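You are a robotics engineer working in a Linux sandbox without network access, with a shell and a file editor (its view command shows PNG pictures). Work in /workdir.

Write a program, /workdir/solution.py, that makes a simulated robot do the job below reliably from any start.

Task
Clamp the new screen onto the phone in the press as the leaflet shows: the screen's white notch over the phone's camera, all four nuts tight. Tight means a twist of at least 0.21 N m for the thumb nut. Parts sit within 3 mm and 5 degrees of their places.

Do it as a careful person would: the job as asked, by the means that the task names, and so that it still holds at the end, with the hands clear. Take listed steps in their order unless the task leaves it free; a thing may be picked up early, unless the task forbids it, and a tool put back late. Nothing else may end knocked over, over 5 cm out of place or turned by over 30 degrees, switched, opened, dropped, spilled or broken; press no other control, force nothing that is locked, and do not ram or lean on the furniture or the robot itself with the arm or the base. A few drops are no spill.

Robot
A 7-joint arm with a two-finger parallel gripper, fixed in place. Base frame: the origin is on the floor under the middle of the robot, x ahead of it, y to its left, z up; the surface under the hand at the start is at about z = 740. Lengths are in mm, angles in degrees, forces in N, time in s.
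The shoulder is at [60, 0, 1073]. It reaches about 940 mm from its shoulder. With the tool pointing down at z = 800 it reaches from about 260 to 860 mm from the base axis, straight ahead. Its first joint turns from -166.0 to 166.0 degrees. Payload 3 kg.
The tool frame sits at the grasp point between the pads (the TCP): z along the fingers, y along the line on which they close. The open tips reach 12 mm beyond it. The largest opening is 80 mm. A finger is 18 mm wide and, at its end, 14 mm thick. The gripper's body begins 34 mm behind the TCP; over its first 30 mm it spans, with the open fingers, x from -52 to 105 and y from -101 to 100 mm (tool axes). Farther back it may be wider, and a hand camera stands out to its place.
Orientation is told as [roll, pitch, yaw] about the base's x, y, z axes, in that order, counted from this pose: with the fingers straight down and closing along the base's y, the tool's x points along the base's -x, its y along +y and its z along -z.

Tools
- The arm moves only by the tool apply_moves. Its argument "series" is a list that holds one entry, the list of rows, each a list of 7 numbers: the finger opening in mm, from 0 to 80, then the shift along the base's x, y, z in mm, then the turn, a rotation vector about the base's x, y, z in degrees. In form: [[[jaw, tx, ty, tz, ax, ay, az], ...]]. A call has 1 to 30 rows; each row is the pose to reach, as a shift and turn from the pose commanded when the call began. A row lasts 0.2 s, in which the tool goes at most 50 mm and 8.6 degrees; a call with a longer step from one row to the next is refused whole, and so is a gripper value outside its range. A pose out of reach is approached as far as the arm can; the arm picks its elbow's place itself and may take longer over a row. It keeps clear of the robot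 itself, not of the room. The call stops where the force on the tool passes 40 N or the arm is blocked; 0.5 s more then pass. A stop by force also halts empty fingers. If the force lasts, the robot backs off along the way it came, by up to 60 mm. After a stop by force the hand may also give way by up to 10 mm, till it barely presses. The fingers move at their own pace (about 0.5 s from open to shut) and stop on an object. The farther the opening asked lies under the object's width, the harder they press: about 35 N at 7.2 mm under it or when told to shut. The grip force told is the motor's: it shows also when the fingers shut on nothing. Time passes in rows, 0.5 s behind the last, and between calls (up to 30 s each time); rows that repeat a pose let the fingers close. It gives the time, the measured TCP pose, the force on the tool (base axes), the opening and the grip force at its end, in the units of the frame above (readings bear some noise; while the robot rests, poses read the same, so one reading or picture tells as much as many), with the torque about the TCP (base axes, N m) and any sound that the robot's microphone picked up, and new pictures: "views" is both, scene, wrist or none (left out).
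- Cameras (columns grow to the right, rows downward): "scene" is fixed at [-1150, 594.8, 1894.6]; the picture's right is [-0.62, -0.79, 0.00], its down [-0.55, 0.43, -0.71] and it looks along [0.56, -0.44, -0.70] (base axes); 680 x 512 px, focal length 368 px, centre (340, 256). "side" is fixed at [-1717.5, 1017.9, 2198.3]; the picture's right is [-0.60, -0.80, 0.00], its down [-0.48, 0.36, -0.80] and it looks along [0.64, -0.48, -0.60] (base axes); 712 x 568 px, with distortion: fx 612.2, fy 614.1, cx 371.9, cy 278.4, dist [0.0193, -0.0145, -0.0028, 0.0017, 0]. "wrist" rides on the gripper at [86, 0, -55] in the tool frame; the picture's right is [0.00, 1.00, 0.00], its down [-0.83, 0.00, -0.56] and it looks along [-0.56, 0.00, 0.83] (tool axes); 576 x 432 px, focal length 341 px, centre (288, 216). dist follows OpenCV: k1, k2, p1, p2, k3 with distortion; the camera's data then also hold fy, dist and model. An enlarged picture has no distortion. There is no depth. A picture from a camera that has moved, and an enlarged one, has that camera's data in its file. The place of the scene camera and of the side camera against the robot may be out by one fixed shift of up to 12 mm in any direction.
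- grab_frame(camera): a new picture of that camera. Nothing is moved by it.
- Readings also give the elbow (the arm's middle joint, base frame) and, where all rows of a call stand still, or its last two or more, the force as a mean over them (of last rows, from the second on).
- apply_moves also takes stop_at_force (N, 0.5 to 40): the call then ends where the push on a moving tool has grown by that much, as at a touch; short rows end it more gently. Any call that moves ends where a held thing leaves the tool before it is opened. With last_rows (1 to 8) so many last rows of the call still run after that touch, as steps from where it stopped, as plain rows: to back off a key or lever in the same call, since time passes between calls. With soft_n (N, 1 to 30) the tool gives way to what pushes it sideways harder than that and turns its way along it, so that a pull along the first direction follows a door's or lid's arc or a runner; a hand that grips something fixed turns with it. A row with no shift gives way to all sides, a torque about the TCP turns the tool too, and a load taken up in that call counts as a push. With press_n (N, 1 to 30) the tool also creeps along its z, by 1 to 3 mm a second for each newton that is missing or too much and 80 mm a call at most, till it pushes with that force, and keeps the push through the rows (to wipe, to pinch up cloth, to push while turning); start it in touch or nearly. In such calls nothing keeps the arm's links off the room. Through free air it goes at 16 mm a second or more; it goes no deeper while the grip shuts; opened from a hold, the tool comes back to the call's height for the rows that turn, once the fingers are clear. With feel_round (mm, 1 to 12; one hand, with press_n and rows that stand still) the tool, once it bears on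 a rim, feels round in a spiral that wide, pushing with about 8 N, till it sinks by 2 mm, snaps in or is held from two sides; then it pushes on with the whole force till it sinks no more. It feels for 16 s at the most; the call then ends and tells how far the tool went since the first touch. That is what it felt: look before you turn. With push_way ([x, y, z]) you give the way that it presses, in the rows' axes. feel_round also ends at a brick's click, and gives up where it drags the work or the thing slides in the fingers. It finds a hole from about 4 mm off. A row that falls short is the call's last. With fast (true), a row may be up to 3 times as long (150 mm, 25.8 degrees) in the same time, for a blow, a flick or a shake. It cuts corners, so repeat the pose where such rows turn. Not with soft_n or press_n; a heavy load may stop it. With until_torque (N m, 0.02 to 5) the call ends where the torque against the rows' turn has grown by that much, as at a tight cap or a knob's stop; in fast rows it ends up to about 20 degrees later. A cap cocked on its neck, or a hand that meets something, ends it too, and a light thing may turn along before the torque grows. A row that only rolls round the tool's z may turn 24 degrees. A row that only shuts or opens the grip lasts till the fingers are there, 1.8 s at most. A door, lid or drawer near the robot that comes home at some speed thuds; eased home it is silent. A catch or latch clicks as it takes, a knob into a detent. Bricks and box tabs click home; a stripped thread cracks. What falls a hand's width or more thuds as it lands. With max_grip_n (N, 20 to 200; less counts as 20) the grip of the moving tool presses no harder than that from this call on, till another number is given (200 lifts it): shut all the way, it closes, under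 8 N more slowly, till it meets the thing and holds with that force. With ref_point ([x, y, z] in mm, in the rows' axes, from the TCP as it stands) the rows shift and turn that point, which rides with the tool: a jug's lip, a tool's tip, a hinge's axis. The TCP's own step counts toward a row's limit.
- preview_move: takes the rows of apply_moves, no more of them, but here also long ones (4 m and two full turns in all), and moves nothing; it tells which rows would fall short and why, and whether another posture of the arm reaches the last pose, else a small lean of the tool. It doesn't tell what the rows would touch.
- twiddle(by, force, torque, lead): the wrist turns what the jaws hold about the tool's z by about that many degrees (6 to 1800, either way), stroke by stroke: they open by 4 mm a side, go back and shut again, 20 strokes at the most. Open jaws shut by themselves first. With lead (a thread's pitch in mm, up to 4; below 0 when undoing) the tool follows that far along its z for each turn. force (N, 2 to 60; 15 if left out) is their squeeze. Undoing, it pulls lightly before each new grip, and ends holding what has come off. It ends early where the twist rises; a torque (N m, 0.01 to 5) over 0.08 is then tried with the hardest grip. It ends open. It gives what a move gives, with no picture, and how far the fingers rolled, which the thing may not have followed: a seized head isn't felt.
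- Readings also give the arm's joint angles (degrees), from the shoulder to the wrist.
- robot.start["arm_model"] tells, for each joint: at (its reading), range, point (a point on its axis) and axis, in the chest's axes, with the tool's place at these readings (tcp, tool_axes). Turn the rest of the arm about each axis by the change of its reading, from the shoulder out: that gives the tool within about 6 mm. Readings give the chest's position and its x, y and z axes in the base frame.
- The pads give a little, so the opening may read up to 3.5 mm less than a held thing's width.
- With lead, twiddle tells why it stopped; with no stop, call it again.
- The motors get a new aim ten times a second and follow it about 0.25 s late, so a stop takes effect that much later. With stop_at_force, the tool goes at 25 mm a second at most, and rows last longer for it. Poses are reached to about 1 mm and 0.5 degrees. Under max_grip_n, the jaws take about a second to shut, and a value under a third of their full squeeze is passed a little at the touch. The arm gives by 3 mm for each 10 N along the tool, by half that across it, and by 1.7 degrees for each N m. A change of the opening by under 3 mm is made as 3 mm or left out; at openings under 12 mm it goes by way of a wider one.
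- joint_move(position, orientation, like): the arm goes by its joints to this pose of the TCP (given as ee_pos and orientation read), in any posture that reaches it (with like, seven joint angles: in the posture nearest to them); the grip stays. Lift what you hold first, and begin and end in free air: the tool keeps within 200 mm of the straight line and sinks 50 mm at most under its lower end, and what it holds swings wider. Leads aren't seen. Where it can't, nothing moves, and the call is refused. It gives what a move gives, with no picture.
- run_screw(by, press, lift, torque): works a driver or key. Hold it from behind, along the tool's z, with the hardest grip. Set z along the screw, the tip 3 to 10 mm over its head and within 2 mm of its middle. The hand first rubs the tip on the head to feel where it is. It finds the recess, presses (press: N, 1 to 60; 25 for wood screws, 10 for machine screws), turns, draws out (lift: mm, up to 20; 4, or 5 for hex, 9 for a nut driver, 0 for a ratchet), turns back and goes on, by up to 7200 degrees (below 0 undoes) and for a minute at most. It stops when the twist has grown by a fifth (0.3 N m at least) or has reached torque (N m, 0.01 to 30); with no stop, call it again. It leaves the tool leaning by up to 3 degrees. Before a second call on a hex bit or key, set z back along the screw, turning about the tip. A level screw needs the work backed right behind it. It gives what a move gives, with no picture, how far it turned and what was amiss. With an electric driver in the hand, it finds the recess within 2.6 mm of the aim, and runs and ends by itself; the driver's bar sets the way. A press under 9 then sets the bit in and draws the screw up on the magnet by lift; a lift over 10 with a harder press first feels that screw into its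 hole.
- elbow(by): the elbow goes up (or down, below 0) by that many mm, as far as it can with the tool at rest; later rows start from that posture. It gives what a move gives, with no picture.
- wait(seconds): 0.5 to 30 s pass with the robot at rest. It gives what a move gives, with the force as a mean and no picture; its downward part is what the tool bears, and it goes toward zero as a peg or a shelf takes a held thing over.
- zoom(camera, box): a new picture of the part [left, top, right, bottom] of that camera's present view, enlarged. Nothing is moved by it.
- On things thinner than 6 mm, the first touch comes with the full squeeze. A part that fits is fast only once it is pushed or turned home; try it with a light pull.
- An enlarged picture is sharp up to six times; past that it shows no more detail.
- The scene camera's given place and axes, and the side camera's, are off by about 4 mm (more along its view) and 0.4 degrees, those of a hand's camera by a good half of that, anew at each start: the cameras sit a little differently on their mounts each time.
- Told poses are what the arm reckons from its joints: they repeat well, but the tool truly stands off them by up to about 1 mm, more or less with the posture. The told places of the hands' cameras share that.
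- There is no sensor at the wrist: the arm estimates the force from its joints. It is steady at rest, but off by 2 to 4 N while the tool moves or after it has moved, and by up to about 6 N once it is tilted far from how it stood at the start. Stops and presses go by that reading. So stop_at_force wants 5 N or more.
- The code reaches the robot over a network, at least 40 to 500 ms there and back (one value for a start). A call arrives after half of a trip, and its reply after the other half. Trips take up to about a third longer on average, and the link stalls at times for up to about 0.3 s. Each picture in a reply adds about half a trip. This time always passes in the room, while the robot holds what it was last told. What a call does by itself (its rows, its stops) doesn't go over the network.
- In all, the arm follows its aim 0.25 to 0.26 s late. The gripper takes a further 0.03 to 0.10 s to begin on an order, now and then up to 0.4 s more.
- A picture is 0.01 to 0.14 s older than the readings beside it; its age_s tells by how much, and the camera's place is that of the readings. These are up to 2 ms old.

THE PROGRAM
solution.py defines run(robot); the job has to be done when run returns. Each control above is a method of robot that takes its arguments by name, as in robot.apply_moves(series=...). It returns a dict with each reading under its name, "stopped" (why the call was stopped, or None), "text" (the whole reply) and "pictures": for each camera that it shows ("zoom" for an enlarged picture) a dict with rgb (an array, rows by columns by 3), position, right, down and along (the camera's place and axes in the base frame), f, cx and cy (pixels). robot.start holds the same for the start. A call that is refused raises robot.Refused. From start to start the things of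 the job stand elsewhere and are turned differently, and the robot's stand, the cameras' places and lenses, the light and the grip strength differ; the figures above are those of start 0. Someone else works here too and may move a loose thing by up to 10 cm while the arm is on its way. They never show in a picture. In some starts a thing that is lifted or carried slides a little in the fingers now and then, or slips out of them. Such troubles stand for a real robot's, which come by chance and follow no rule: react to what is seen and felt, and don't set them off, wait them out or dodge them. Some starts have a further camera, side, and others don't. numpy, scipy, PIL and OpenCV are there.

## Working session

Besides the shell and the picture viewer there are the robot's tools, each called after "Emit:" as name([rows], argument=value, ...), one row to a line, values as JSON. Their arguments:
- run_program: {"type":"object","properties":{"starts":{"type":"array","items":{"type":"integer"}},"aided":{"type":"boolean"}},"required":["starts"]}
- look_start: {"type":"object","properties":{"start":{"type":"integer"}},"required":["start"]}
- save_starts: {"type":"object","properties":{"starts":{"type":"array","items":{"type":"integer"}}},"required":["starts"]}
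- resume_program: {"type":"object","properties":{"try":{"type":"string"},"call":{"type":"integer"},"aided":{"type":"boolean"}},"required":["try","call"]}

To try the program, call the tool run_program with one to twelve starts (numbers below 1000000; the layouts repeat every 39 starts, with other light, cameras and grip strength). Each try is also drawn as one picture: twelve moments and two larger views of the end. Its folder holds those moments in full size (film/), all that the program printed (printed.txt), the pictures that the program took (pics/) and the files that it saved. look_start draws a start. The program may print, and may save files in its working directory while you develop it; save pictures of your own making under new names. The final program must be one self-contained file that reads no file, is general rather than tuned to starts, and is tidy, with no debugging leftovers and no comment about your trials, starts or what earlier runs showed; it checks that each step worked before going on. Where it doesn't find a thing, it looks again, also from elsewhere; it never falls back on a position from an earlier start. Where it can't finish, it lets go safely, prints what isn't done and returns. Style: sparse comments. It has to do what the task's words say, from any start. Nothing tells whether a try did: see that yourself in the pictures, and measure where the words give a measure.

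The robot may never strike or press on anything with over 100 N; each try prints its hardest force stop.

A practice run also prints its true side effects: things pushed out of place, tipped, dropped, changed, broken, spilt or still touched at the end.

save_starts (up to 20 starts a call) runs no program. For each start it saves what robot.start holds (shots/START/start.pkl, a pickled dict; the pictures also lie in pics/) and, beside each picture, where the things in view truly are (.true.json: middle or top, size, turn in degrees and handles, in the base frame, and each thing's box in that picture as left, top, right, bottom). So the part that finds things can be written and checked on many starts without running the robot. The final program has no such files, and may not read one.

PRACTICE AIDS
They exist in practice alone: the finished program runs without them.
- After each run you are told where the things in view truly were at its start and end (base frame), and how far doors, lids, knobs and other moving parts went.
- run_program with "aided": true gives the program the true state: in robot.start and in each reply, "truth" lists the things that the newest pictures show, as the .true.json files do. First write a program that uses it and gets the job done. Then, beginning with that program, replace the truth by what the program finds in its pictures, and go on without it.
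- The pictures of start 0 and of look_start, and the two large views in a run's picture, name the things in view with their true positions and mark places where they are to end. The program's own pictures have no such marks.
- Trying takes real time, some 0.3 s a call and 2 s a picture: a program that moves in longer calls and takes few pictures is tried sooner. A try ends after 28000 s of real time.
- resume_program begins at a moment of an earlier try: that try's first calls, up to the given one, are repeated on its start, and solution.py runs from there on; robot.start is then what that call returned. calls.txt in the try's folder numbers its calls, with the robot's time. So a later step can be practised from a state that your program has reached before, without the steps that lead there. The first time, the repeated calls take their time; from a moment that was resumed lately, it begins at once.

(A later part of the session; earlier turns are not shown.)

```bash
cd /workdir; cat > dev/lib.py <<'E'
import numpy as np, cv2, pickle, time
from scipy.spatial.transform import Rotation as Rot
R0 = np.diag([-1.0, 1.0, -1.0])
def ori2R(o): return Rot.from_euler('xyz', o, degrees=True).as_matrix() @ R0
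def R2ori(R): return Rot.from_matrix(R @ R0.T).as_euler('xyz', degrees=True)
def Rz(a): return Rot.from_euler('z', a, degrees=True).as_matrix()
def Ry(a): return Rot.from_euler('y', a, degrees=True).as_matrix()
def tool(yaw, pitch=0): return Rz(yaw) @ Ry(pitch) @ R0
class Arm:
    def __init__(s, robot):
        s.r = robot; s.take(robot.start); s.jaw = robot.start['gripper_width']
        s.cp, s.cR = s.p.copy(), s.R.copy()
    def take(s, o):
        s.o = o; s.p = np.array(o['ee_pos'], float); s.R = ori2R(o['orientation']); return o
    def go(s, p=None, R=None, jaw=None, step=45, astep=8, hold=0, **kw):
        p = s.cp if p is None else np.array(p, float); R = s.cR if R is None else R
        if jaw is not None: s.jaw = jaw
        d = p - s.cp; rv = Rot.from_matrix(R @ s.cR.T).as_rotvec(degrees=True)
        n = max(1, int(np.ceil(max(np.linalg.norm(d) / step, np.linalg.norm(rv) / astep))))
        done = 0
        views = kw.pop('views', 'none')
        while done < n:
            m = min(30 - hold, n - done)
            rows = [[s.jaw, *(d * (k + 1) / n), *(rv * (k + 1) / n)] for k in range(m)]
            done += m
            if done == n: rows += [rows[-1]] * hold
            rows = [[float(x) for x in r] for r in rows]
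            o = s.take(s.r.apply_moves(series=[rows], views=views if done == n else 'none', **kw))
            if o['stopped']:
                s.cp, s.cR = s.p.copy(), s.R.copy()
                return o
            s.cp = s.cp + d * m / n; s.cR = Rot.from_rotvec(rv * m / n, degrees=True).as_matrix() @ s.cR
        return o
    def look(s, target, dist, yaw, pitch=0, views='wrist'):
        R = tool(yaw, pitch)
        cam = np.array(target, float) - dist * (R @ np.array([-0.562, 0, 0.827]))
        return s.go(cam - R @ np.array([86, 0, -55.]), R, views=views, hold=2)
def short(o):
    return {k: o[k] for k in ['t','ee_pos','orientation','force','torque','gripper_width','grasp_force','stopped']}
E
cat > dev/e1.py <<'E'
def run(robot):
    a = Arm(robot)
    T = {t['name']: t for t in robot.start['truth']}
    o = a.look([803,110,873], 400, -3, -25)
    print(o['text'])
    print(o.keys())
    for box in ([0,0,576,432],[80,60,300,225],[280,60,500,225],[80,200,300,365],[280,200,500,365]):
        o = robot.zoom(camera='wrist', box=box)
        print(o['text'], {k:(v if k!='rgb' else v.shape) for k,v in o['pictures']['zoom'].items()})
    o = a.look([469,23,760], 260, 0, 0)
    o = robot.zoom(camera='wrist', box=[144,108,432,324])
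    o = a.look([480,278,760], 260, 0, 0)
    o = robot.zoom(camera='wrist', box=[144,108,432,324])
    o = a.look([597,74,760], 260, 0, 0)
    o = robot.zoom(camera='wrist', box=[144,108,432,324])
    o = a.look([405,404,760], 200, 0, 0)
    o = robot.zoom(camera='wrist', box=[240,180,336,252])
    o = a.look([503,-196,760], 220, 0, 0)
    o = robot.zoom(camera='wrist', box=[144,108,432,324])
    o = a.look([550,-271,760], 200, 0, 0)
    o = robot.zoom(camera='wrist', box=[240,180,336,252])
    print(o['text'])
E
cat dev/lib.py dev/e1.py > solution.py
```

```text
(no output)
```

Emit:
run_program(starts=[3], aided=true)

```text
start 3: the program ran to its end; ended at 20 s after 18 calls; force stops 0; side effects: none; picture: runs/004_start3/film.png
truly, at the start (base frame, mm): press base middle [469.0, 23.0, 773.0], turned -89.0 degrees; corner guide middle [310.0, 310.0, 756.0], turned -65.0 degrees; corner guide middle [405.0, 404.0, 756.0], turned -175.0 degrees; corner guide middle [441.0, 484.0, 756.0], turned 85.0 degrees; corner guide middle [350.0, 159.0, 756.0], turned -16.0 degrees; screenless phone middle [597.0, 74.0, 750.0], turned -84.0 degrees; new screen middle [480.0, 278.0, 755.0], turned -90.0 degrees; rubber press pad middle [367.0, -161.0, 751.0], turned -110.0 degrees; clamp bridge middle [322.0, -30.0, 762.0], turned -23.0 degrees; clamp bridge middle [503.0, -196.0, 762.0], turned 4.0 degrees; thumb nut middle [414.0, -337.0, 753.0], turned -90.0 degrees; thumb nut middle [550.0, -271.0, 753.0], turned 36.0 degrees; thumb nut middle [575.0, -323.0, 753.0], turned -10.0 degrees; thumb nut middle [389.0, -261.0, 753.0], turned -68.0 degrees; grey work mat middle [481.0, 63.0, 747.0], turned -90.0 degrees; screen press leaflet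 middle [803.0, 110.0, 873.0], turned -93.0 degrees
truly, at the end (base frame, mm): press base middle [469.0, 23.0, 773.0], turned -89.0 degrees; corner guide middle [310.0, 310.0, 756.0], turned -65.0 degrees; corner guide middle [405.0, 404.0, 756.0], turned -175.0 degrees; corner guide middle [441.0, 484.0, 756.0], turned 85.0 degrees; corner guide middle [350.0, 159.0, 756.0], turned -16.0 degrees; screenless phone middle [597.0, 74.0, 750.0], turned -84.0 degrees; new screen middle [480.0, 278.0, 755.0], turned -90.0 degrees; rubber press pad middle [367.0, -161.0, 751.0], turned -110.0 degrees; clamp bridge middle [322.0, -30.0, 762.0], turned -23.0 degrees; clamp bridge middle [503.0, -196.0, 762.0], turned 4.0 degrees; thumb nut middle [414.0, -337.0, 753.0], turned -90.0 degrees; thumb nut middle [550.0, -271.0, 753.0], turned 36.0 degrees; thumb nut middle [575.0, -323.0, 753.0], turned -10.0 degrees; thumb nut middle [389.0, -261.0, 753.0], turned -68.0 degrees; grey work mat middle [481.0, 63.0, 747.0], turned -90.0 degrees
t: 1.8
ee_pos: [561.3, 122.5, 1064.7]
orientation: [-0.1, -24.9, -2.9]
force: [-3.3, -0.2, 1.3]
mean force: [-3.02, -0.19, 1.49]
torque: [-0.13, -0.44, 0.31]
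gripper_width: 80.0
grasp_force: 0.1
joint angles: [10.8, -13.9, 3.5, 143.2, -14.0, 27.5, 28.4]
elbow: [63.2, 5.9, 1400.1]
joints allow a turn about the tool's z of: [140.0, -250.0]
chest position: [0.1, 0.1, 1073.1]
chest axes: [[1.0, 0.0, 0.0], [0.0, 1.0, 0.0], [0.0, 0.0, 1.0]]
dict_keys(['stopped', 'text', 't', 'ee_pos', 'orientation', 'force', 'mean force', 'torque', 'gripper_width', 'grasp_force', 'joint angles', 'elbow', "joints allow a turn about the tool's z of", 'chest position', 'chest axes', 'truth', 'pictures'])
1.00 times; it has an f, cx and cy of its own {'position': array([ 460.6,  126.7, 1079.3]), 'right': array([ 0.0506,  0.9987, -0.0015]), 'down': array([ 0.5115, -0.0247,  0.8589]), 'along': array([ 0.8578, -0.0442, -0.5121]), 'f': 341.0, 'cx': 288.0, 'cy': 216.0, 'age_s': 0.022, 'rgb': (432, 576, 3)}
2.62 times; it has an f, cx and cy of its own {'position': array([ 460.6,  126.8, 1079.3]), 'right': array([ 0.0506,  0.9987, -0.0014]), 'down': array([ 0.5116, -0.0248,  0.8589]), 'along': array([ 0.8577, -0.0442, -0.5121]), 'f': 892.7, 'cx': 544.6, 'cy': 408.4, 'age_s': 0.028, 'rgb': (432, 576, 3)}
2.62 times; it has an f, cx and cy of its own {'position': array([ 460.6,  126.8, 1079.3]), 'right': array([ 0.0506,  0.9987, -0.0014]), 'down': array([ 0.5116, -0.0248,  0.8589]), 'along': array([ 0.8577, -0.0442, -0.5122]), 'f': 892.7, 'cx': 20.9, 'cy': 408.4, 'age_s': 0.035, 'rgb': (432, 576, 3)}
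2.62 times; it has an f, cx and cy of its own {'position': array([ 460.6,  126.8, 1079.3]), 'right': array([ 0.0506,  0.9987, -0.0014]), 'down': array([ 0.5116, -0.0248,  0.8589]), 'along': array([ 0.8577, -0.0442, -0.5122]), 'f': 892.7, 'cx': 544.6, 'cy': 41.9, 'age_s': 0.031, 'rgb': (432, 576, 3)}
2.62 times; it has an f, cx and cy of its own {'position': array([ 460.6,  126.8, 1079.3]), 'right': array([ 0.0506,  0.9987, -0.0014]), 'down': array([ 0.5116, -0.0248,  0.8589]), 'along': array([ 0.8577, -0.0442, -0.5122]), 'f': 892.7, 'cx': 20.9, 'cy': 41.9, 'age_s': 0.038, 'rgb': (432, 576, 3)}
6.00 times; it has an f, cx and cy of its own
```

```bash
cd /workdir; ls -R runs/004_start3 | head -80; cat runs/004_start3/calls.txt
```

```text
runs/004_start3:
calls.txt
film
film.png
pics
printed.txt
solution.py

runs/004_start3/film:
00_0s.png
01_0s.png
02_5s.png
03_5s.png
04_5s.png
05_11s.png
06_11s.png
07_18s.png
08_18s.png
09_18s.png
10_20s.png
11_20s.png

runs/004_start3/pics:
000_scene.json
000_scene.png
000_side.json
000_side.png
000_wrist.json
000_wrist.png
001_wrist.json
001_wrist.png
002_zoom.json
002_zoom.png
003_zoom.json
003_zoom.png
004_zoom.json
004_zoom.png
005_zoom.json
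005_zoom.png
006_zoom.json
006_zoom.png
007_wrist.json
007_wrist.png
009_zoom.json
009_zoom.png
010_wrist.json
010_wrist.png
011_zoom.json
011_zoom.png
012_wrist.json
012_wrist.png
014_zoom.json
014_zoom.png
015_wrist.json
015_wrist.png
016_zoom.json
016_zoom.png
017_wrist.json
017_wrist.png
019_zoom.json
019_zoom.png
020_wrist.json
020_wrist.png
021_zoom.json
021_zoom.png
1 1.8 s apply_moves
2 2.1 s zoom
3 2.3 s zoom
4 2.5 s zoom
5 2.8 s zoom
6 3.0 s zoom
7 5.4 s apply_moves
8 5.6 s zoom
9 8.0 s apply_moves
10 8.2 s zoom
11 10.6 s apply_moves
12 10.8 s zoom
13 13.7 s apply_moves
14 14.0 s zoom
15 17.9 s apply_moves
16 18.2 s zoom
17 19.9 s apply_moves
18 20.1 s zoom
```

View /workdir/runs/004_start3/pics/001_wrist.png

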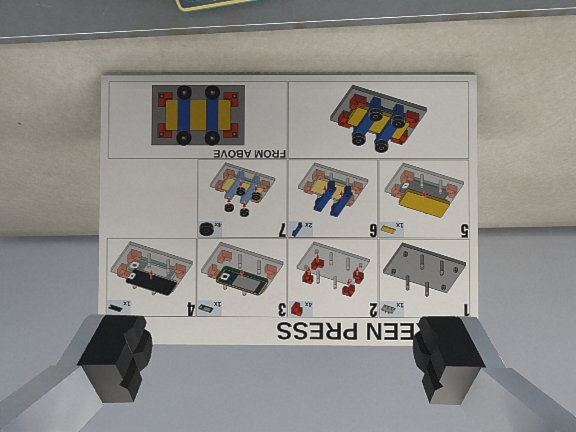

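```bash
cd /workdir; cat > dev/mont.py <<'E'
import sys, cv2, numpy as np
out=sys.argv[1]; cols=int(sys.argv[2]); sc=float(sys.argv[3]); fs=sys.argv[4:]
ims=[]
for f in fs:
    im=cv2.imread(f); im=cv2.resize(im,None,fx=sc,fy=sc,interpolation=cv2.INTER_CUBIC if sc>1 else cv2.INTER_AREA)
    cv2.putText(im,'/'.join(f.split('/')[-3::2])[-28:],(3,12),0,0.4,(0,255,0),1); ims.append(im)
h=max(i.shape[0] for i in ims); w=max(i.shape[1] for i in ims)
M=np.zeros((h*((len(ims)+cols-1)//cols),w*cols,3),np.uint8)
for k,i in enumerate(ims): M[k//cols*h:k//cols*h+i.shape[0],k%cols*w:k%cols*w+i.shape[1]]=i
cv2.imwrite(out,M)
E
P=runs/004_start3/pics; python3 dev/mont.py tmp/m.png 2 1.3 $P/003_zoom.png $P/004_zoom.png $P/005_zoom.png $P/006_zoom.png
```

```text
(no output)
```

View /workdir/tmp/m.png

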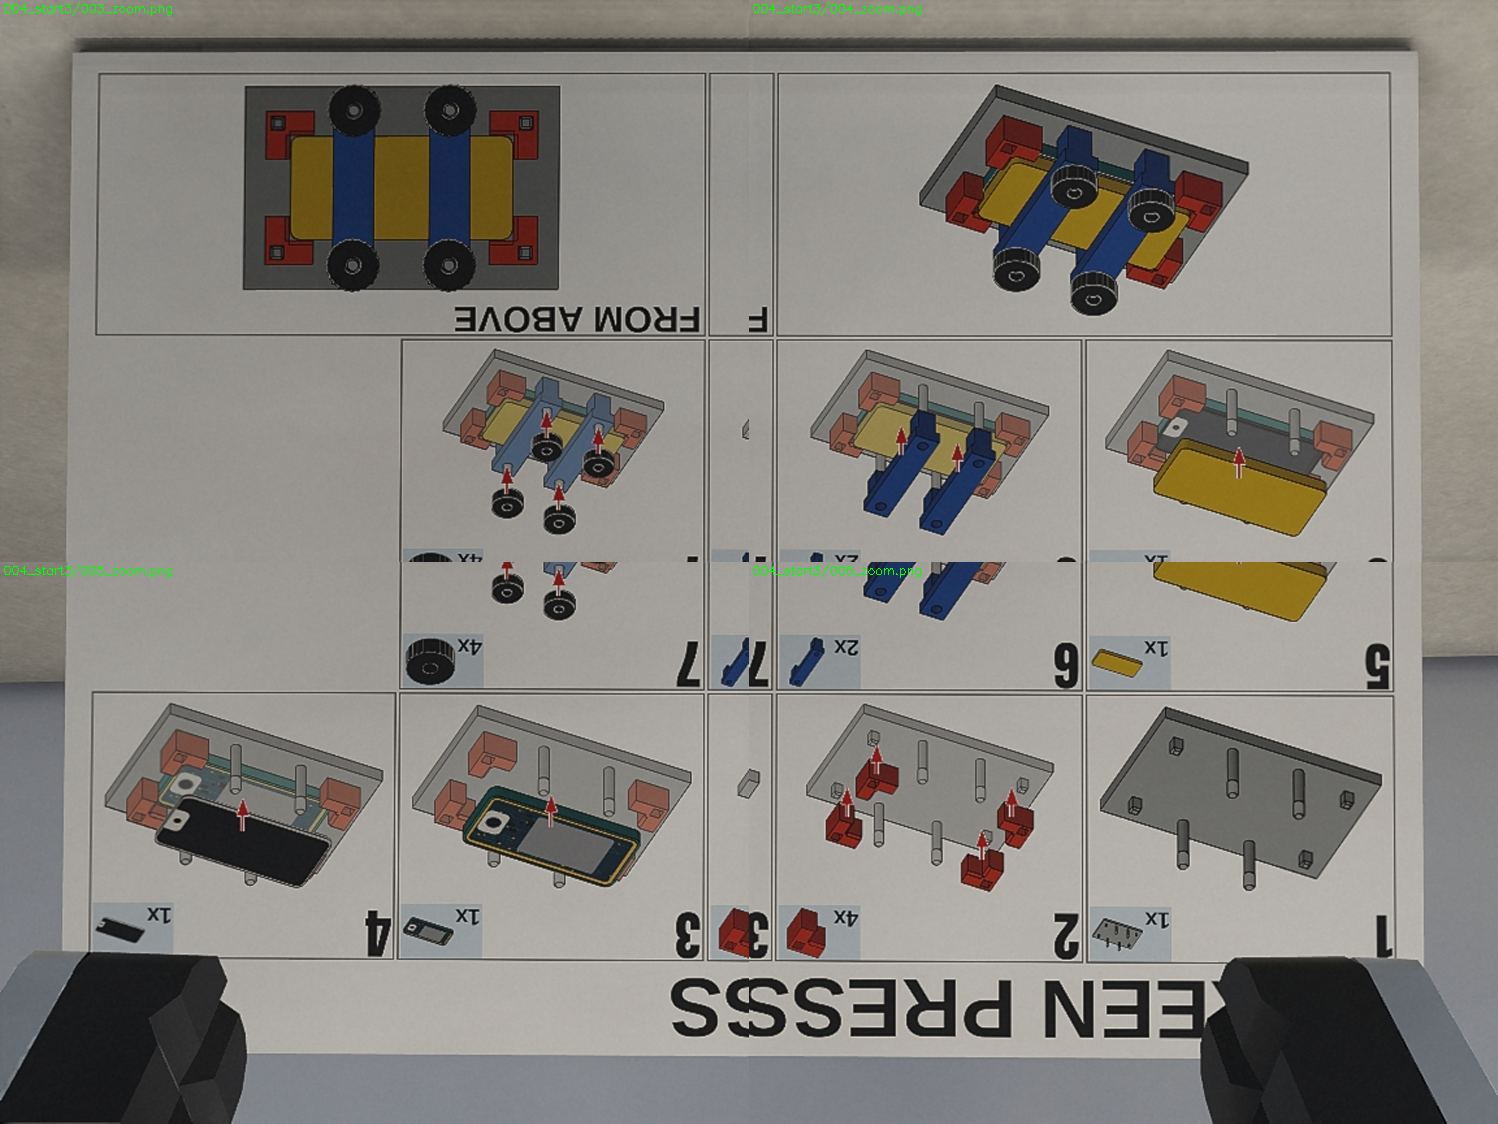

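```bash
cd /workdir; P=runs/004_start3/pics; python3 dev/mont.py tmp/m.png 3 1 $P/007_wrist.png $P/009_zoom.png $P/010_wrist.png $P/011_zoom.png $P/012_wrist.png $P/014_zoom.png;  python3 dev/mont.py tmp/m2.png 3 1 $P/015_wrist.png $P/016_zoom.png $P/017_wrist.png $P/019_zoom.png $P/020_wrist.png $P/021_zoom.png
```

```text
(no output)
```

View /workdir/tmp/m.png

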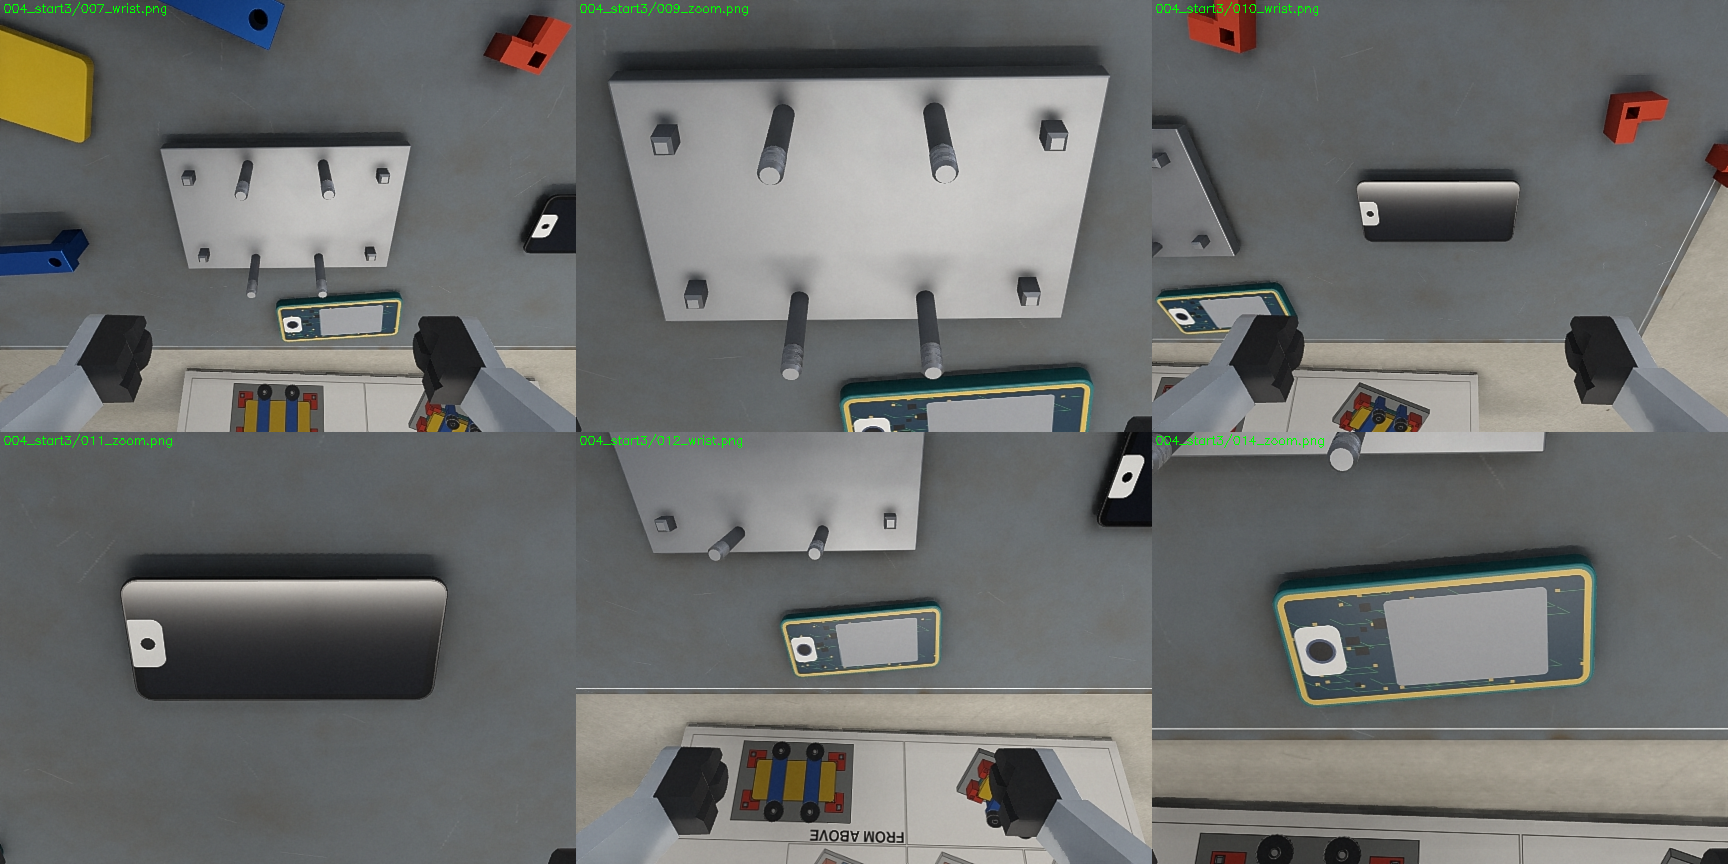

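View /workdir/tmp/m2.png

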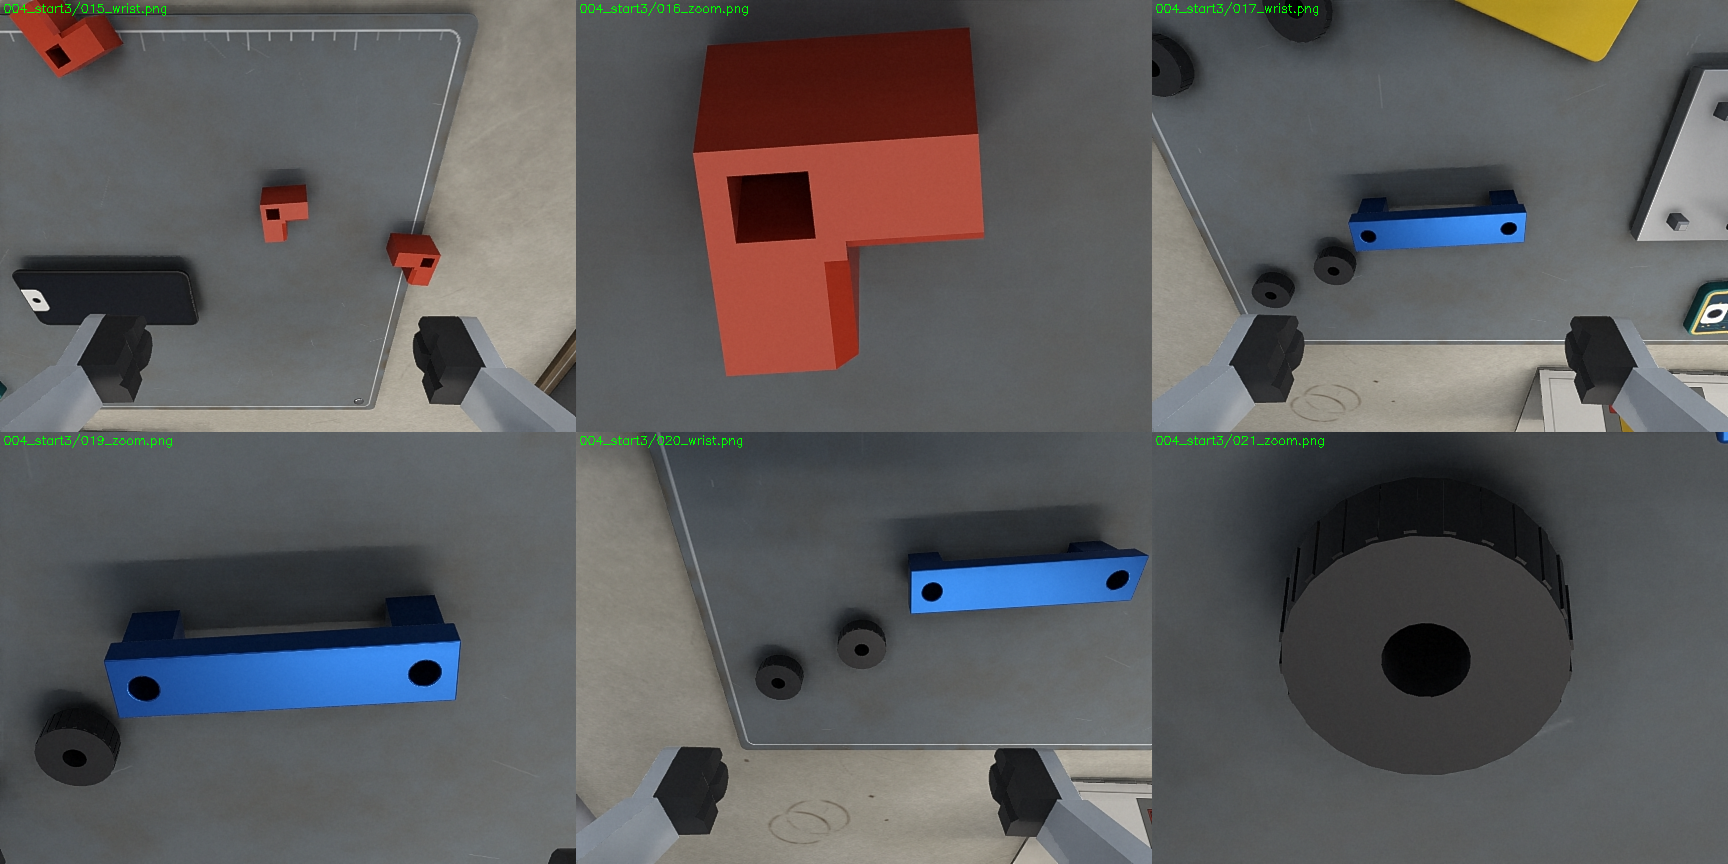

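```bash
cd /workdir; awk '/^==/{s=$2} /^   /{print s,$0}' tmp/sum.txt > tmp/s2.txt; echo tilted; grep -v '\] -\?[0-9.]* 0 \[' tmp/s2.txt; echo; for n in "press base" "new screen" "work mat" "leaflet" "phone"; do grep "$n" tmp/s2.txt | cut -c1-130; done; awk '{print $2,$3}' tmp/s2.txt | sort | uniq -c
```

```text
tilted
0     corner guide [-16.0, 508.0, 753.0] [26.0, 26.0, 20.0] 1.0 27 [736.0, 771.0] r=514
0     clamp bridge [514.0, 21.0, 759.0] [22.0, 104.0, 32.0] -96.0 4 [740.0, 779.0] r=454
9     corner guide [-100.0, 775.0, 753.0] [26.0, 26.0, 20.0] -133.0 18 [740.0, 767.0] r=791
10     clamp bridge [716.0, 301.0, 759.0] [22.0, 104.0, 32.0] -131.0 4 [740.0, 779.0] r=722
12     clamp bridge [641.0, 188.0, 759.0] [22.0, 104.0, 32.0] 40.0 4 [740.0, 779.0] r=611
13     corner guide [-148.0, 637.0, 753.0] [26.0, 26.0, 20.0] 0.0 22 [737.0, 769.0] r=670
13     corner guide [76.0, 420.0, 755.0] [26.0, 26.0, 20.0] 57.0 20 [740.0, 769.0] r=420
15     corner guide [451.0, 525.0, 755.0] [26.0, 26.0, 20.0] 154.0 18 [740.0, 770.0] r=655
16     corner guide [4.0, 813.0, 753.0] [26.0, 26.0, 20.0] -30.0 13 [740.0, 767.0] r=815
19     corner guide [299.0, 424.0, 754.0] [26.0, 26.0, 20.0] 16.0 18 [740.0, 769.0] r=487
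20     corner guide [104.0, 393.0, 755.0] [26.0, 26.0, 20.0] -159.0 19 [740.0, 770.0] r=395
21     corner guide [-74.0, 567.0, 754.0] [26.0, 26.0, 20.0] 36.0 24 [739.0, 769.0] r=583
23     corner guide [21.0, 617.0, 755.0] [26.0, 26.0, 20.0] -167.0 18 [740.0, 770.0] r=618
23     clamp bridge [606.0, 143.0, 759.0] [22.0, 104.0, 32.0] -140.0 4 [740.0, 779.0] r=564
26     corner guide [345.0, 421.0, 754.0] [26.0, 26.0, 20.0] 124.0 19 [739.0, 770.0] r=508
26     clamp bridge [421.0, -306.0, 759.0] [22.0, 104.0, 32.0] -134.0 4 [740.0, 779.0] r=473

0     press base [291.0, 439.0, 773.0] [170.0, 110.0, 54.0] -151.0 0 [746.0, 800.0] r=496
1     press base [390.0, 535.0, 773.0] [170.0, 110.0, 54.0] -98.0 0 [746.0, 800.0] r=629
2     press base [416.0, 499.0, 773.0] [170.0, 110.0, 54.0] 169.0 0 [746.0, 800.0] r=613
3     press base [469.0, 23.0, 773.0] [170.0, 110.0, 54.0] -89.0 0 [746.0, 800.0] r=410
4     press base [308.0, 515.0, 773.0] [170.0, 110.0, 54.0] 152.0 0 [746.0, 800.0] r=572
5     press base [420.0, 526.0, 773.0] [170.0, 110.0, 54.0] -144.0 0 [746.0, 800.0] r=637
6     press base [367.0, 563.0, 773.0] [170.0, 110.0, 54.0] 117.0 0 [746.0, 800.0] r=641
7     press base [341.0, 484.0, 773.0] [170.0, 110.0, 54.0] -43.0 0 [746.0, 800.0] r=560
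8     press base [257.0, 463.0, 773.0] [170.0, 110.0, 54.0] -18.0 0 [746.0, 800.0] r=503
9     press base [320.0, 585.0, 773.0] [170.0, 110.0, 54.0] 15.0 0 [746.0, 800.0] r=640
10     press base [364.0, 476.0, 773.0] [170.0, 110.0, 54.0] 20.0 0 [746.0, 800.0] r=565
11     press base [359.0, 501.0, 773.0] [170.0, 110.0, 54.0] -32.0 0 [746.0, 800.0] r=583
12     press base [413.0, 513.0, 773.0] [170.0, 110.0, 54.0] -164.0 0 [746.0, 800.0] r=623
13     press base [311.0, 566.0, 773.0] [170.0, 110.0, 54.0] -28.0 0 [746.0, 800.0] r=619
14     press base [320.0, 419.0, 773.0] [170.0, 110.0, 54.0] 82.0 0 [746.0, 800.0] r=493
15     press base [600.0, 79.0, 773.0] [170.0, 110.0, 54.0] 79.0 0 [746.0, 800.0] r=546
16     press base [358.0, 580.0, 773.0] [170.0, 110.0, 54.0] -133.0 0 [746.0, 800.0] r=652
17     press base [591.0, 60.0, 773.0] [170.0, 110.0, 54.0] 174.0 0 [746.0, 800.0] r=534
18     press base [389.0, 470.0, 773.0] [170.0, 110.0, 54.0] 47.0 0 [746.0, 800.0] r=574
19     press base [479.0, 270.0, 773.0] [170.0, 110.0, 54.0] 105.0 0 [746.0, 800.0] r=498
20     press base [320.0, 349.0, 773.0] [170.0, 110.0, 54.0] -166.0 0 [746.0, 800.0] r=435
21     press base [309.0, 449.0, 773.0] [170.0, 110.0, 54.0] 165.0 0 [746.0, 800.0] r=513
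22     press base [257.0, 583.0, 773.0] [170.0, 110.0, 54.0] 72.0 0 [746.0, 800.0] r=615
23     press base [393.0, 621.0, 773.0] [170.0, 110.0, 54.0] 42.0 0 [746.0, 800.0] r=705
24     press base [472.0, 602.0, 773.0] [170.0, 110.0, 54.0] 66.0 0 [746.0, 800.0] r=729
25     press base [249.0, 419.0, 773.0] [170.0, 110.0, 54.0] -19.0 0 [746.0, 800.0] r=460
26     press base [552.0, 79.0, 773.0] [170.0, 110.0, 54.0] -171.0 0 [746.0, 800.0] r=498
27     press base [593.0, 157.0, 773.0] [170.0, 110.0, 54.0] -79.0 0 [746.0, 800.0] r=556
28     press base [398.0, 412.0, 773.0] [170.0, 110.0, 54.0] 38.0 0 [746.0, 800.0] r=533
0     new screen [166.0, 583.0, 755.0] [118.0, 54.0, 2.0] -45.0 0 [754.0, 756.0] r=593
1     new screen [237.0, 654.0, 755.0] [118.0, 54.0, 2.0] -45.0 0 [754.0, 756.0] r=678
2     new screen [166.0, 654.0, 755.0] [118.0, 54.0, 2.0] -45.0 0 [754.0, 756.0] r=663
3     new screen [480.0, 278.0, 755.0] [118.0, 54.0, 2.0] -90.0 0 [754.0, 756.0] r=504
4     new screen [131.0, 619.0, 755.0] [118.0, 54.0, 2.0] -45.0 0 [754.0, 756.0] r=623
5     new screen [237.0, 654.0, 755.0] [118.0, 54.0, 2.0] -45.0 0 [754.0, 756.0] r=678
6     new screen [216.0, 676.0, 755.0] [118.0, 54.0, 2.0] -45.0 0 [754.0, 756.0] r=694
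7     new screen [202.0, 689.0, 755.0] [118.0, 54.0, 2.0] -45.0 0 [754.0, 756.0] r=703
8     new screen [95.0, 583.0, 755.0] [118.0, 54.0, 2.0] -45.0 0 [754.0, 756.0] r=584
9     new screen [131.0, 689.0, 755.0] [118.0, 54.0, 2.0] -45.0 0 [754.0, 756.0] r=693
10     new screen [202.0, 689.0, 755.0] [118.0, 54.0, 2.0] -45.0 0 [754.0, 756.0] r=703
11     new screen [166.0, 583.0, 755.0] [118.0, 54.0, 2.0] -45.0 0 [754.0, 756.0] r=593
12     new screen [237.0, 654.0, 755.0] [118.0, 54.0, 2.0] -45.0 0 [754.0, 756.0] r=678
13     new screen [60.0, 689.0, 755.0] [118.0, 54.0, 2.0] -45.0 0 [754.0, 756.0] r=689
14     new screen [131.0, 548.0, 755.0] [118.0, 54.0, 2.0] -45.0 0 [754.0, 756.0] r=553
15     new screen [630.0, 345.0, 755.0] [118.0, 54.0, 2.0] -90.0 0 [754.0, 756.0] r=666
16     new screen [202.0, 689.0, 755.0] [118.0, 54.0, 2.0] -45.0 0 [754.0, 756.0] r=703
17     new screen [580.0, 345.0, 755.0] [118.0, 54.0, 2.0] -90.0 0 [754.0, 756.0] r=624
18     new screen [202.0, 619.0, 755.0] [118.0, 54.0, 2.0] -45.0 0 [754.0, 756.0] r=635
19     new screen [480.0, 445.0, 755.0] [118.0, 54.0, 2.0] -90.0 0 [754.0, 756.0] r=612
20     new screen [202.0, 548.0, 755.0] [118.0, 54.0, 2.0] -45.0 0 [754.0, 756.0] r=566
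21     new screen [135.0, 614.0, 755.0] [118.0, 54.0, 2.0] -45.0 0 [754.0, 756.0] r=619
22     new screen [131.0, 689.0, 755.0] [118.0, 54.0, 2.0] -45.0 0 [754.0, 756.0] r=693
23     new screen [237.0, 654.0, 755.0] [118.0, 54.0, 2.0] -45.0 0 [754.0, 756.0] r=678
24     new screen [308.0, 654.0, 755.0] [118.0, 54.0, 2.0] -45.0 0 [754.0, 756.0] r=699
25     new screen [131.0, 619.0, 755.0] [118.0, 54.0, 2.0] -45.0 0 [754.0, 756.0] r=623
26     new screen [526.0, 345.0, 755.0] [118.0, 54.0, 2.0] -90.0 0 [754.0, 756.0] r=580
27     new screen [530.0, 395.0, 755.0] [118.0, 54.0, 2.0] -90.0 0 [754.0, 756.0] r=614
28     new screen [272.0, 619.0, 755.0] [118.0, 54.0, 2.0] -45.0 0 [754.0, 756.0] r=654
0     grey work mat [318.0, 431.0, 747.0] [858.0, 349.0, 14.0] -45.0 0 [740.0, 754.0] r=502
1     grey work mat [389.0, 502.0, 747.0] [858.0, 349.0, 14.0] -45.0 0 [740.0, 754.0] r=600
2     grey work mat [318.0, 502.0, 747.0] [858.0, 349.0, 14.0] -45.0 0 [740.0, 754.0] r=564
3     grey work mat [481.0, 63.0, 747.0] [858.0, 349.0, 14.0] -90.0 0 [740.0, 754.0] r=426
4     grey work mat [283.0, 467.0, 747.0] [858.0, 349.0, 14.0] -45.0 0 [740.0, 754.0] r=518
5     grey work mat [389.0, 502.0, 747.0] [858.0, 349.0, 14.0] -45.0 0 [740.0, 754.0] r=600
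7     grey work mat [354.0, 537.0, 747.0] [858.0, 349.0, 14.0] -45.0 0 [740.0, 754.0] r=612
8     grey work mat [247.0, 431.0, 747.0] [858.0, 349.0, 14.0] -45.0 0 [740.0, 754.0] r=470
9     grey work mat [283.0, 537.0, 747.0] [858.0, 349.0, 14.0] -45.0 0 [740.0, 754.0] r=581
11     grey work mat [318.0, 431.0, 747.0] [858.0, 349.0, 14.0] -45.0 0 [740.0, 754.0] r=502
12     grey work mat [389.0, 502.0, 747.0] [858.0, 349.0, 14.0] -45.0 0 [740.0, 754.0] r=600
13     grey work mat [212.0, 537.0, 747.0] [858.0, 349.0, 14.0] -45.0 0 [740.0, 754.0] r=558
14     grey work mat [283.0, 396.0, 747.0] [858.0, 349.0, 14.0] -45.0 0 [740.0, 754.0] r=454
15     grey work mat [630.0, 130.0, 747.0] [858.0, 349.0, 14.0] -90.0 0 [740.0, 754.0] r=585
17     grey work mat [580.0, 130.0, 747.0] [858.0, 349.0, 14.0] -90.0 0 [740.0, 754.0] r=536
20     grey work mat [354.0, 396.0, 747.0] [858.0, 349.0, 14.0] -45.0 0 [740.0, 754.0] r=493
21     grey work mat [288.0, 462.0, 747.0] [858.0, 349.0, 14.0] -45.0 0 [740.0, 754.0] r=515
22     grey work mat [283.0, 537.0, 747.0] [858.0, 349.0, 14.0] -45.0 0 [740.0, 754.0] r=581
26     grey work mat [526.0, 130.0, 747.0] [858.0, 349.0, 14.0] -90.0 0 [740.0, 754.0] r=484
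3     screen press leaflet [803.0, 110.0, 873.0] [420.0, 193.0, 265.0] -93.0 0 [740.0, 1005.0] r=751
5     screen press leaflet [661.0, 697.0, 873.0] [420.0, 193.0, 265.0] -42.0 0 [740.0, 1005.0] r=920
8     screen press leaflet [517.0, 627.0, 873.0] [420.0, 193.0, 265.0] -53.0 0 [740.0, 1005.0] r=776
14     screen press leaflet [547.0, 556.0, 873.0] [420.0, 193.0, 265.0] -48.0 0 [740.0, 1005.0] r=739
26     screen press leaflet [840.0, 74.0, 873.0] [420.0, 193.0, 265.0] -95.0 0 [740.0, 1005.0] r=784
0     screenless phone [238.0, 689.0, 750.0] [120.0, 56.0, 9.0] -50.0 0 [746.0, 755.0] r=712
1     screenless phone [311.0, 728.0, 750.0] [120.0, 56.0, 9.0] -41.0 0 [746.0, 755.0] r=770
2     screenless phone [186.0, 790.0, 750.0] [120.0, 56.0, 9.0] 57.0 0 [746.0, 755.0] r=800
3     screenless phone [597.0, 74.0, 750.0] [120.0, 56.0, 9.0] -84.0 0 [746.0, 755.0] r=542
4     screenless phone [205.0, 693.0, 750.0] [120.0, 56.0, 9.0] -41.0 0 [746.0, 755.0] r=708
5     screenless phone [262.0, 779.0, 750.0] [120.0, 56.0, 9.0] -141.0 0 [746.0, 755.0] r=805
6     screenless phone [259.0, 792.0, 750.0] [120.0, 56.0, 9.0] -48.0 0 [746.0, 755.0] r=817
7     screenless phone [362.0, 717.0, 750.0] [120.0, 56.0, 9.0] 144.0 0 [746.0, 755.0] r=778
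8     screenless phone [146.0, 663.0, 750.0] [120.0, 56.0, 9.0] -65.0 0 [746.0, 755.0] r=669
9     screenless phone [190.0, 829.0, 750.0] [120.0, 56.0, 9.0] -34.0 0 [746.0, 755.0] r=839
10     screenless phone [267.0, 769.0, 750.0] [120.0, 56.0, 9.0] 133.0 0 [746.0, 755.0] r=796
11     screenless phone [240.0, 658.0, 750.0] [120.0, 56.0, 9.0] -41.0 0 [746.0, 755.0] r=682
12     screenless phone [292.0, 762.0, 750.0] [120.0, 56.0, 9.0] 60.0 0 [746.0, 755.0] r=797
13     screenless phone [101.0, 804.0, 750.0] [120.0, 56.0, 9.0] 116.0 0 [746.0, 755.0] r=805
14     screenless phone [205.0, 622.0, 750.0] [120.0, 56.0, 9.0] -41.0 0 [746.0, 755.0] r=639
15     screenless phone [753.0, 279.0, 750.0] [120.0, 56.0, 9.0] -74.0 0 [746.0, 755.0] r=747
16     screenless phone [218.0, 844.0, 750.0] [120.0, 56.0, 9.0] 40.0 0 [746.0, 755.0] r=859
17     screenless phone [692.0, 170.0, 750.0] [120.0, 56.0, 9.0] 0.0 0 [746.0, 755.0] r=654
18     screenless phone [255.0, 704.0, 750.0] [120.0, 56.0, 9.0] -67.0 0 [746.0, 755.0] r=731
19     screenless phone [585.0, 445.0, 750.0] [120.0, 56.0, 9.0] -86.0 0 [746.0, 755.0] r=688
20     screenless phone [327.0, 568.0, 750.0] [120.0, 56.0, 9.0] 138.0 0 [746.0, 755.0] r=628
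21     screenless phone [260.0, 666.0, 750.0] [120.0, 56.0, 9.0] 163.0 0 [746.0, 755.0] r=695
22     screenless phone [124.0, 810.0, 750.0] [120.0, 56.0, 9.0] -47.0 0 [746.0, 755.0] r=813
23     screenless phone [267.0, 787.0, 750.0] [120.0, 56.0, 9.0] 113.0 0 [746.0, 755.0] r=814
24     screenless phone [331.0, 806.0, 750.0] [120.0, 56.0, 9.0] -30.0 0 [746.0, 755.0] r=850
25     screenless phone [158.0, 762.0, 750.0] [120.0, 56.0, 9.0] -57.0 0 [746.0, 755.0] r=768
26     screenless phone [673.0, 422.0, 750.0] [120.0, 56.0, 9.0] 0.0 0 [746.0, 755.0] r=744
27     screenless phone [640.0, 449.0, 750.0] [120.0, 56.0, 9.0] -23.0 0 [746.0, 755.0] r=733
28     screenless phone [260.0, 757.0, 750.0] [120.0, 56.0, 9.0] 52.0 0 [746.0, 755.0] r=783
     58 clamp bridge
    116 corner guide
     19 grey work
     29 new screen
     29 press base
     29 rubber press
      5 screen press
     29 screenless phone
    116 thumb nut
```

```bash
cd /workdir; python3 dev/mont.py tmp/m.png 5 0.66 $(for i in $(seq 0 28); do echo shots/$i/pics/000_wrist.png; done)
```

```text
(no output)
```

View /workdir/tmp/m.png

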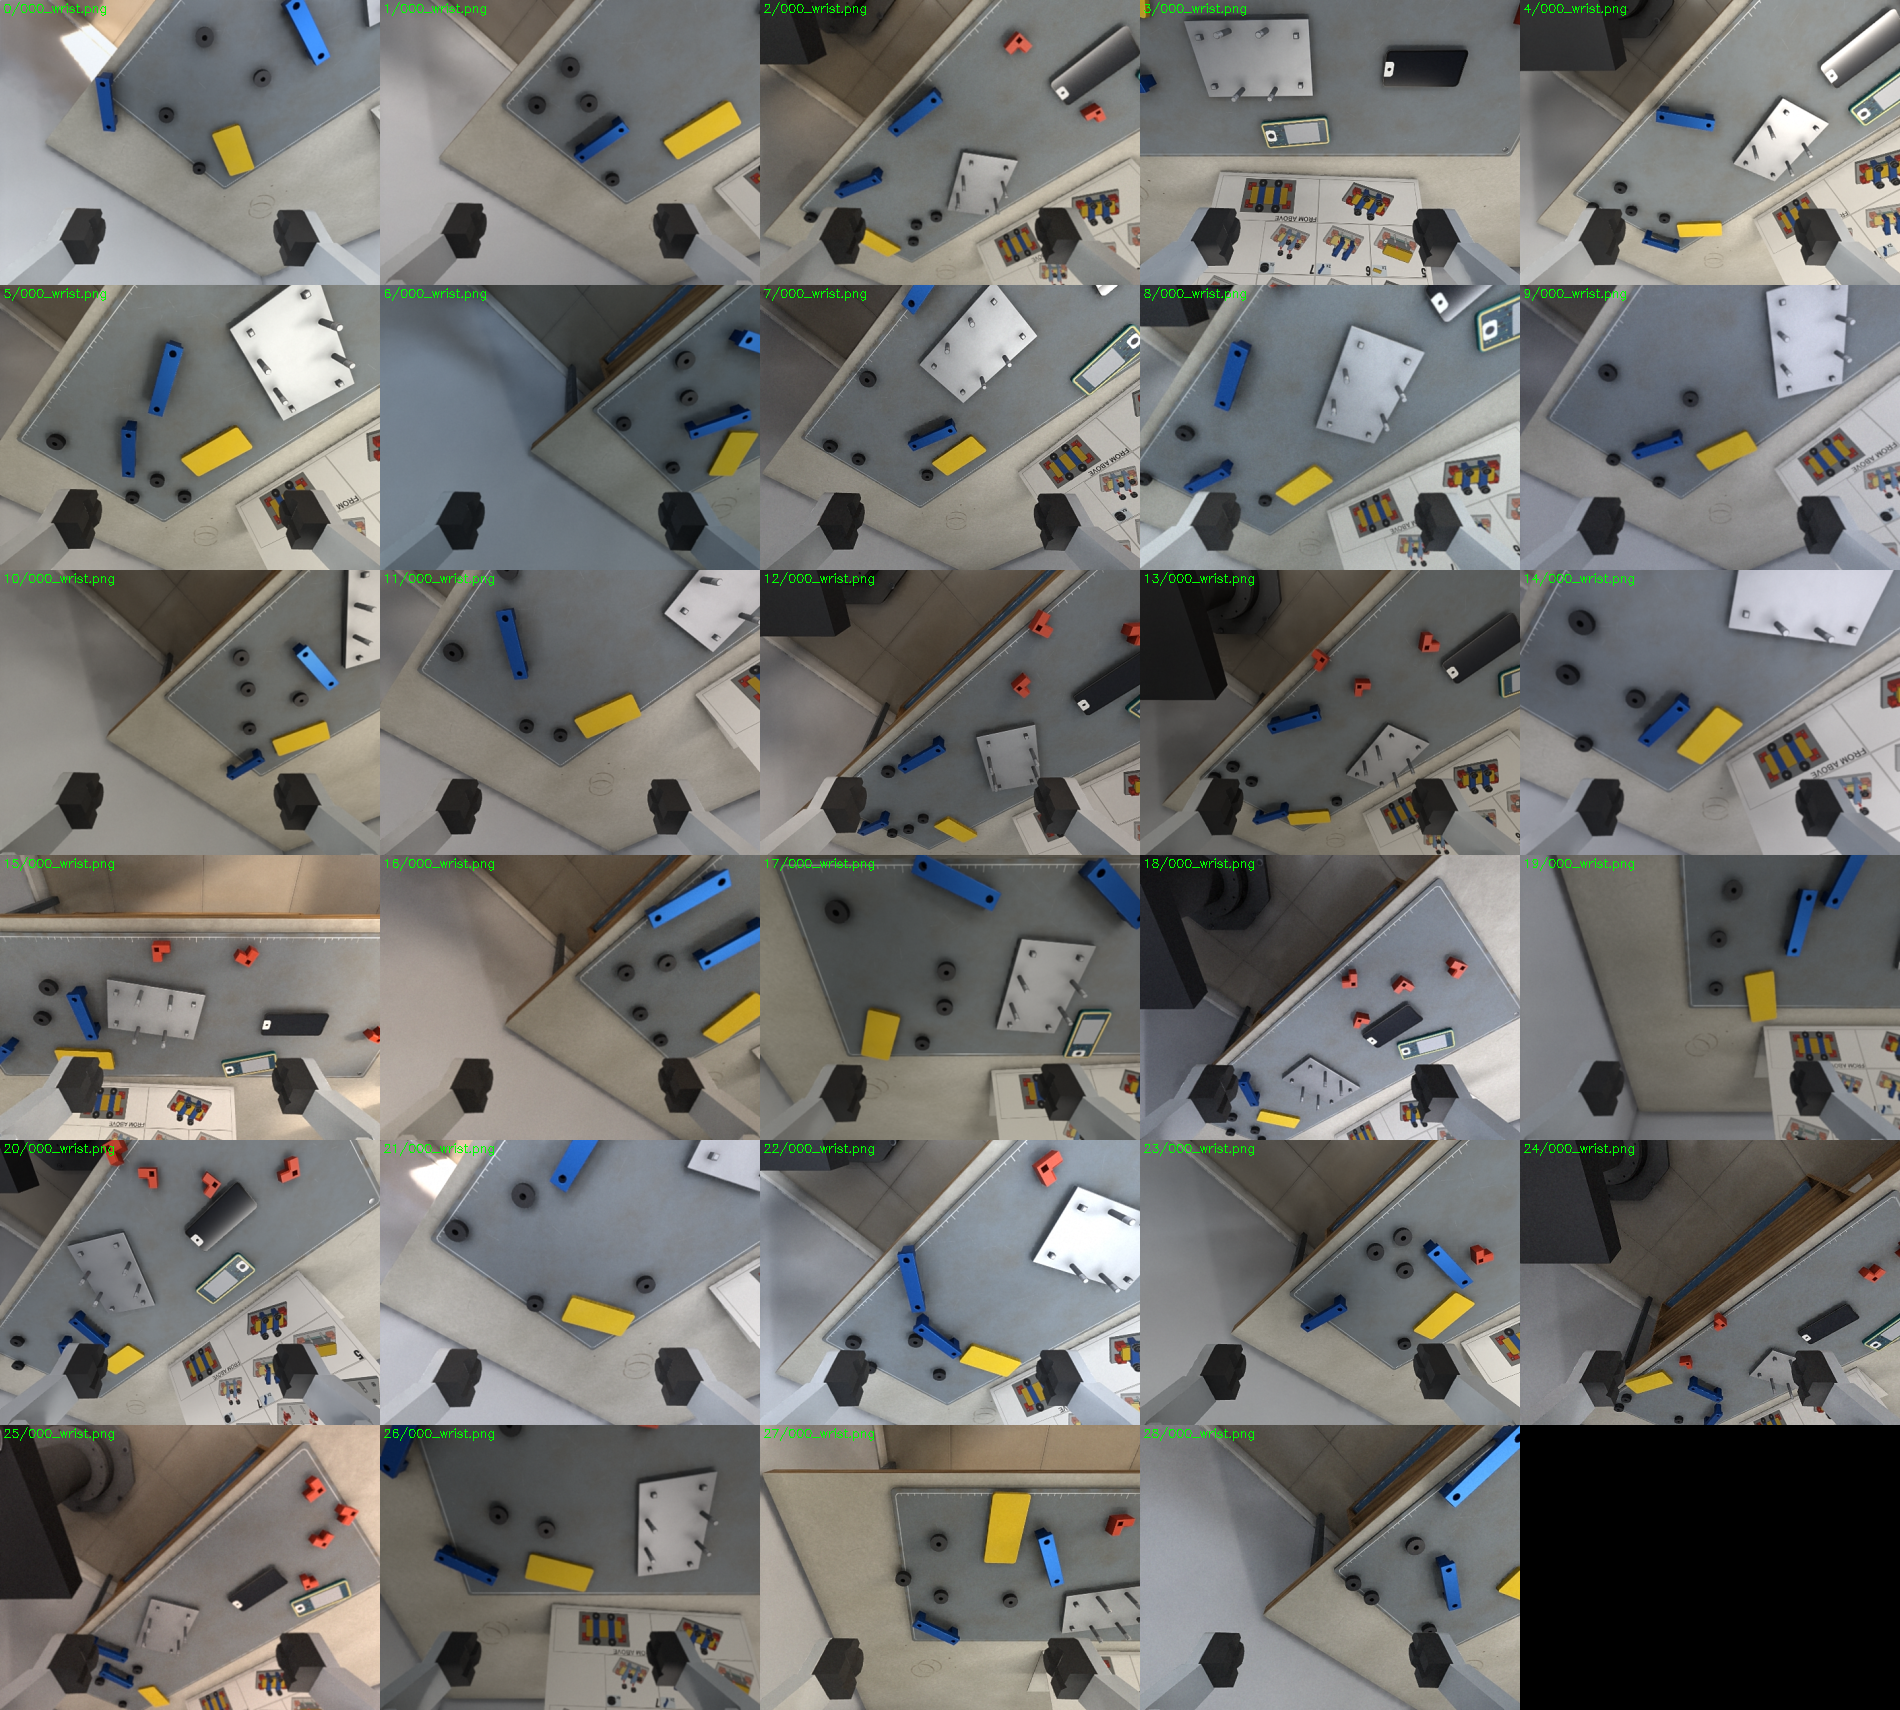

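```bash
cd /workdir; python3 dev/mont.py tmp/m.png 4 0.7 $(for i in 1 3 5 9 13 15 17 18 19 24 26 27; do echo shots/$i/pics/000_scene.png; done)
```

```text
(no output)
```

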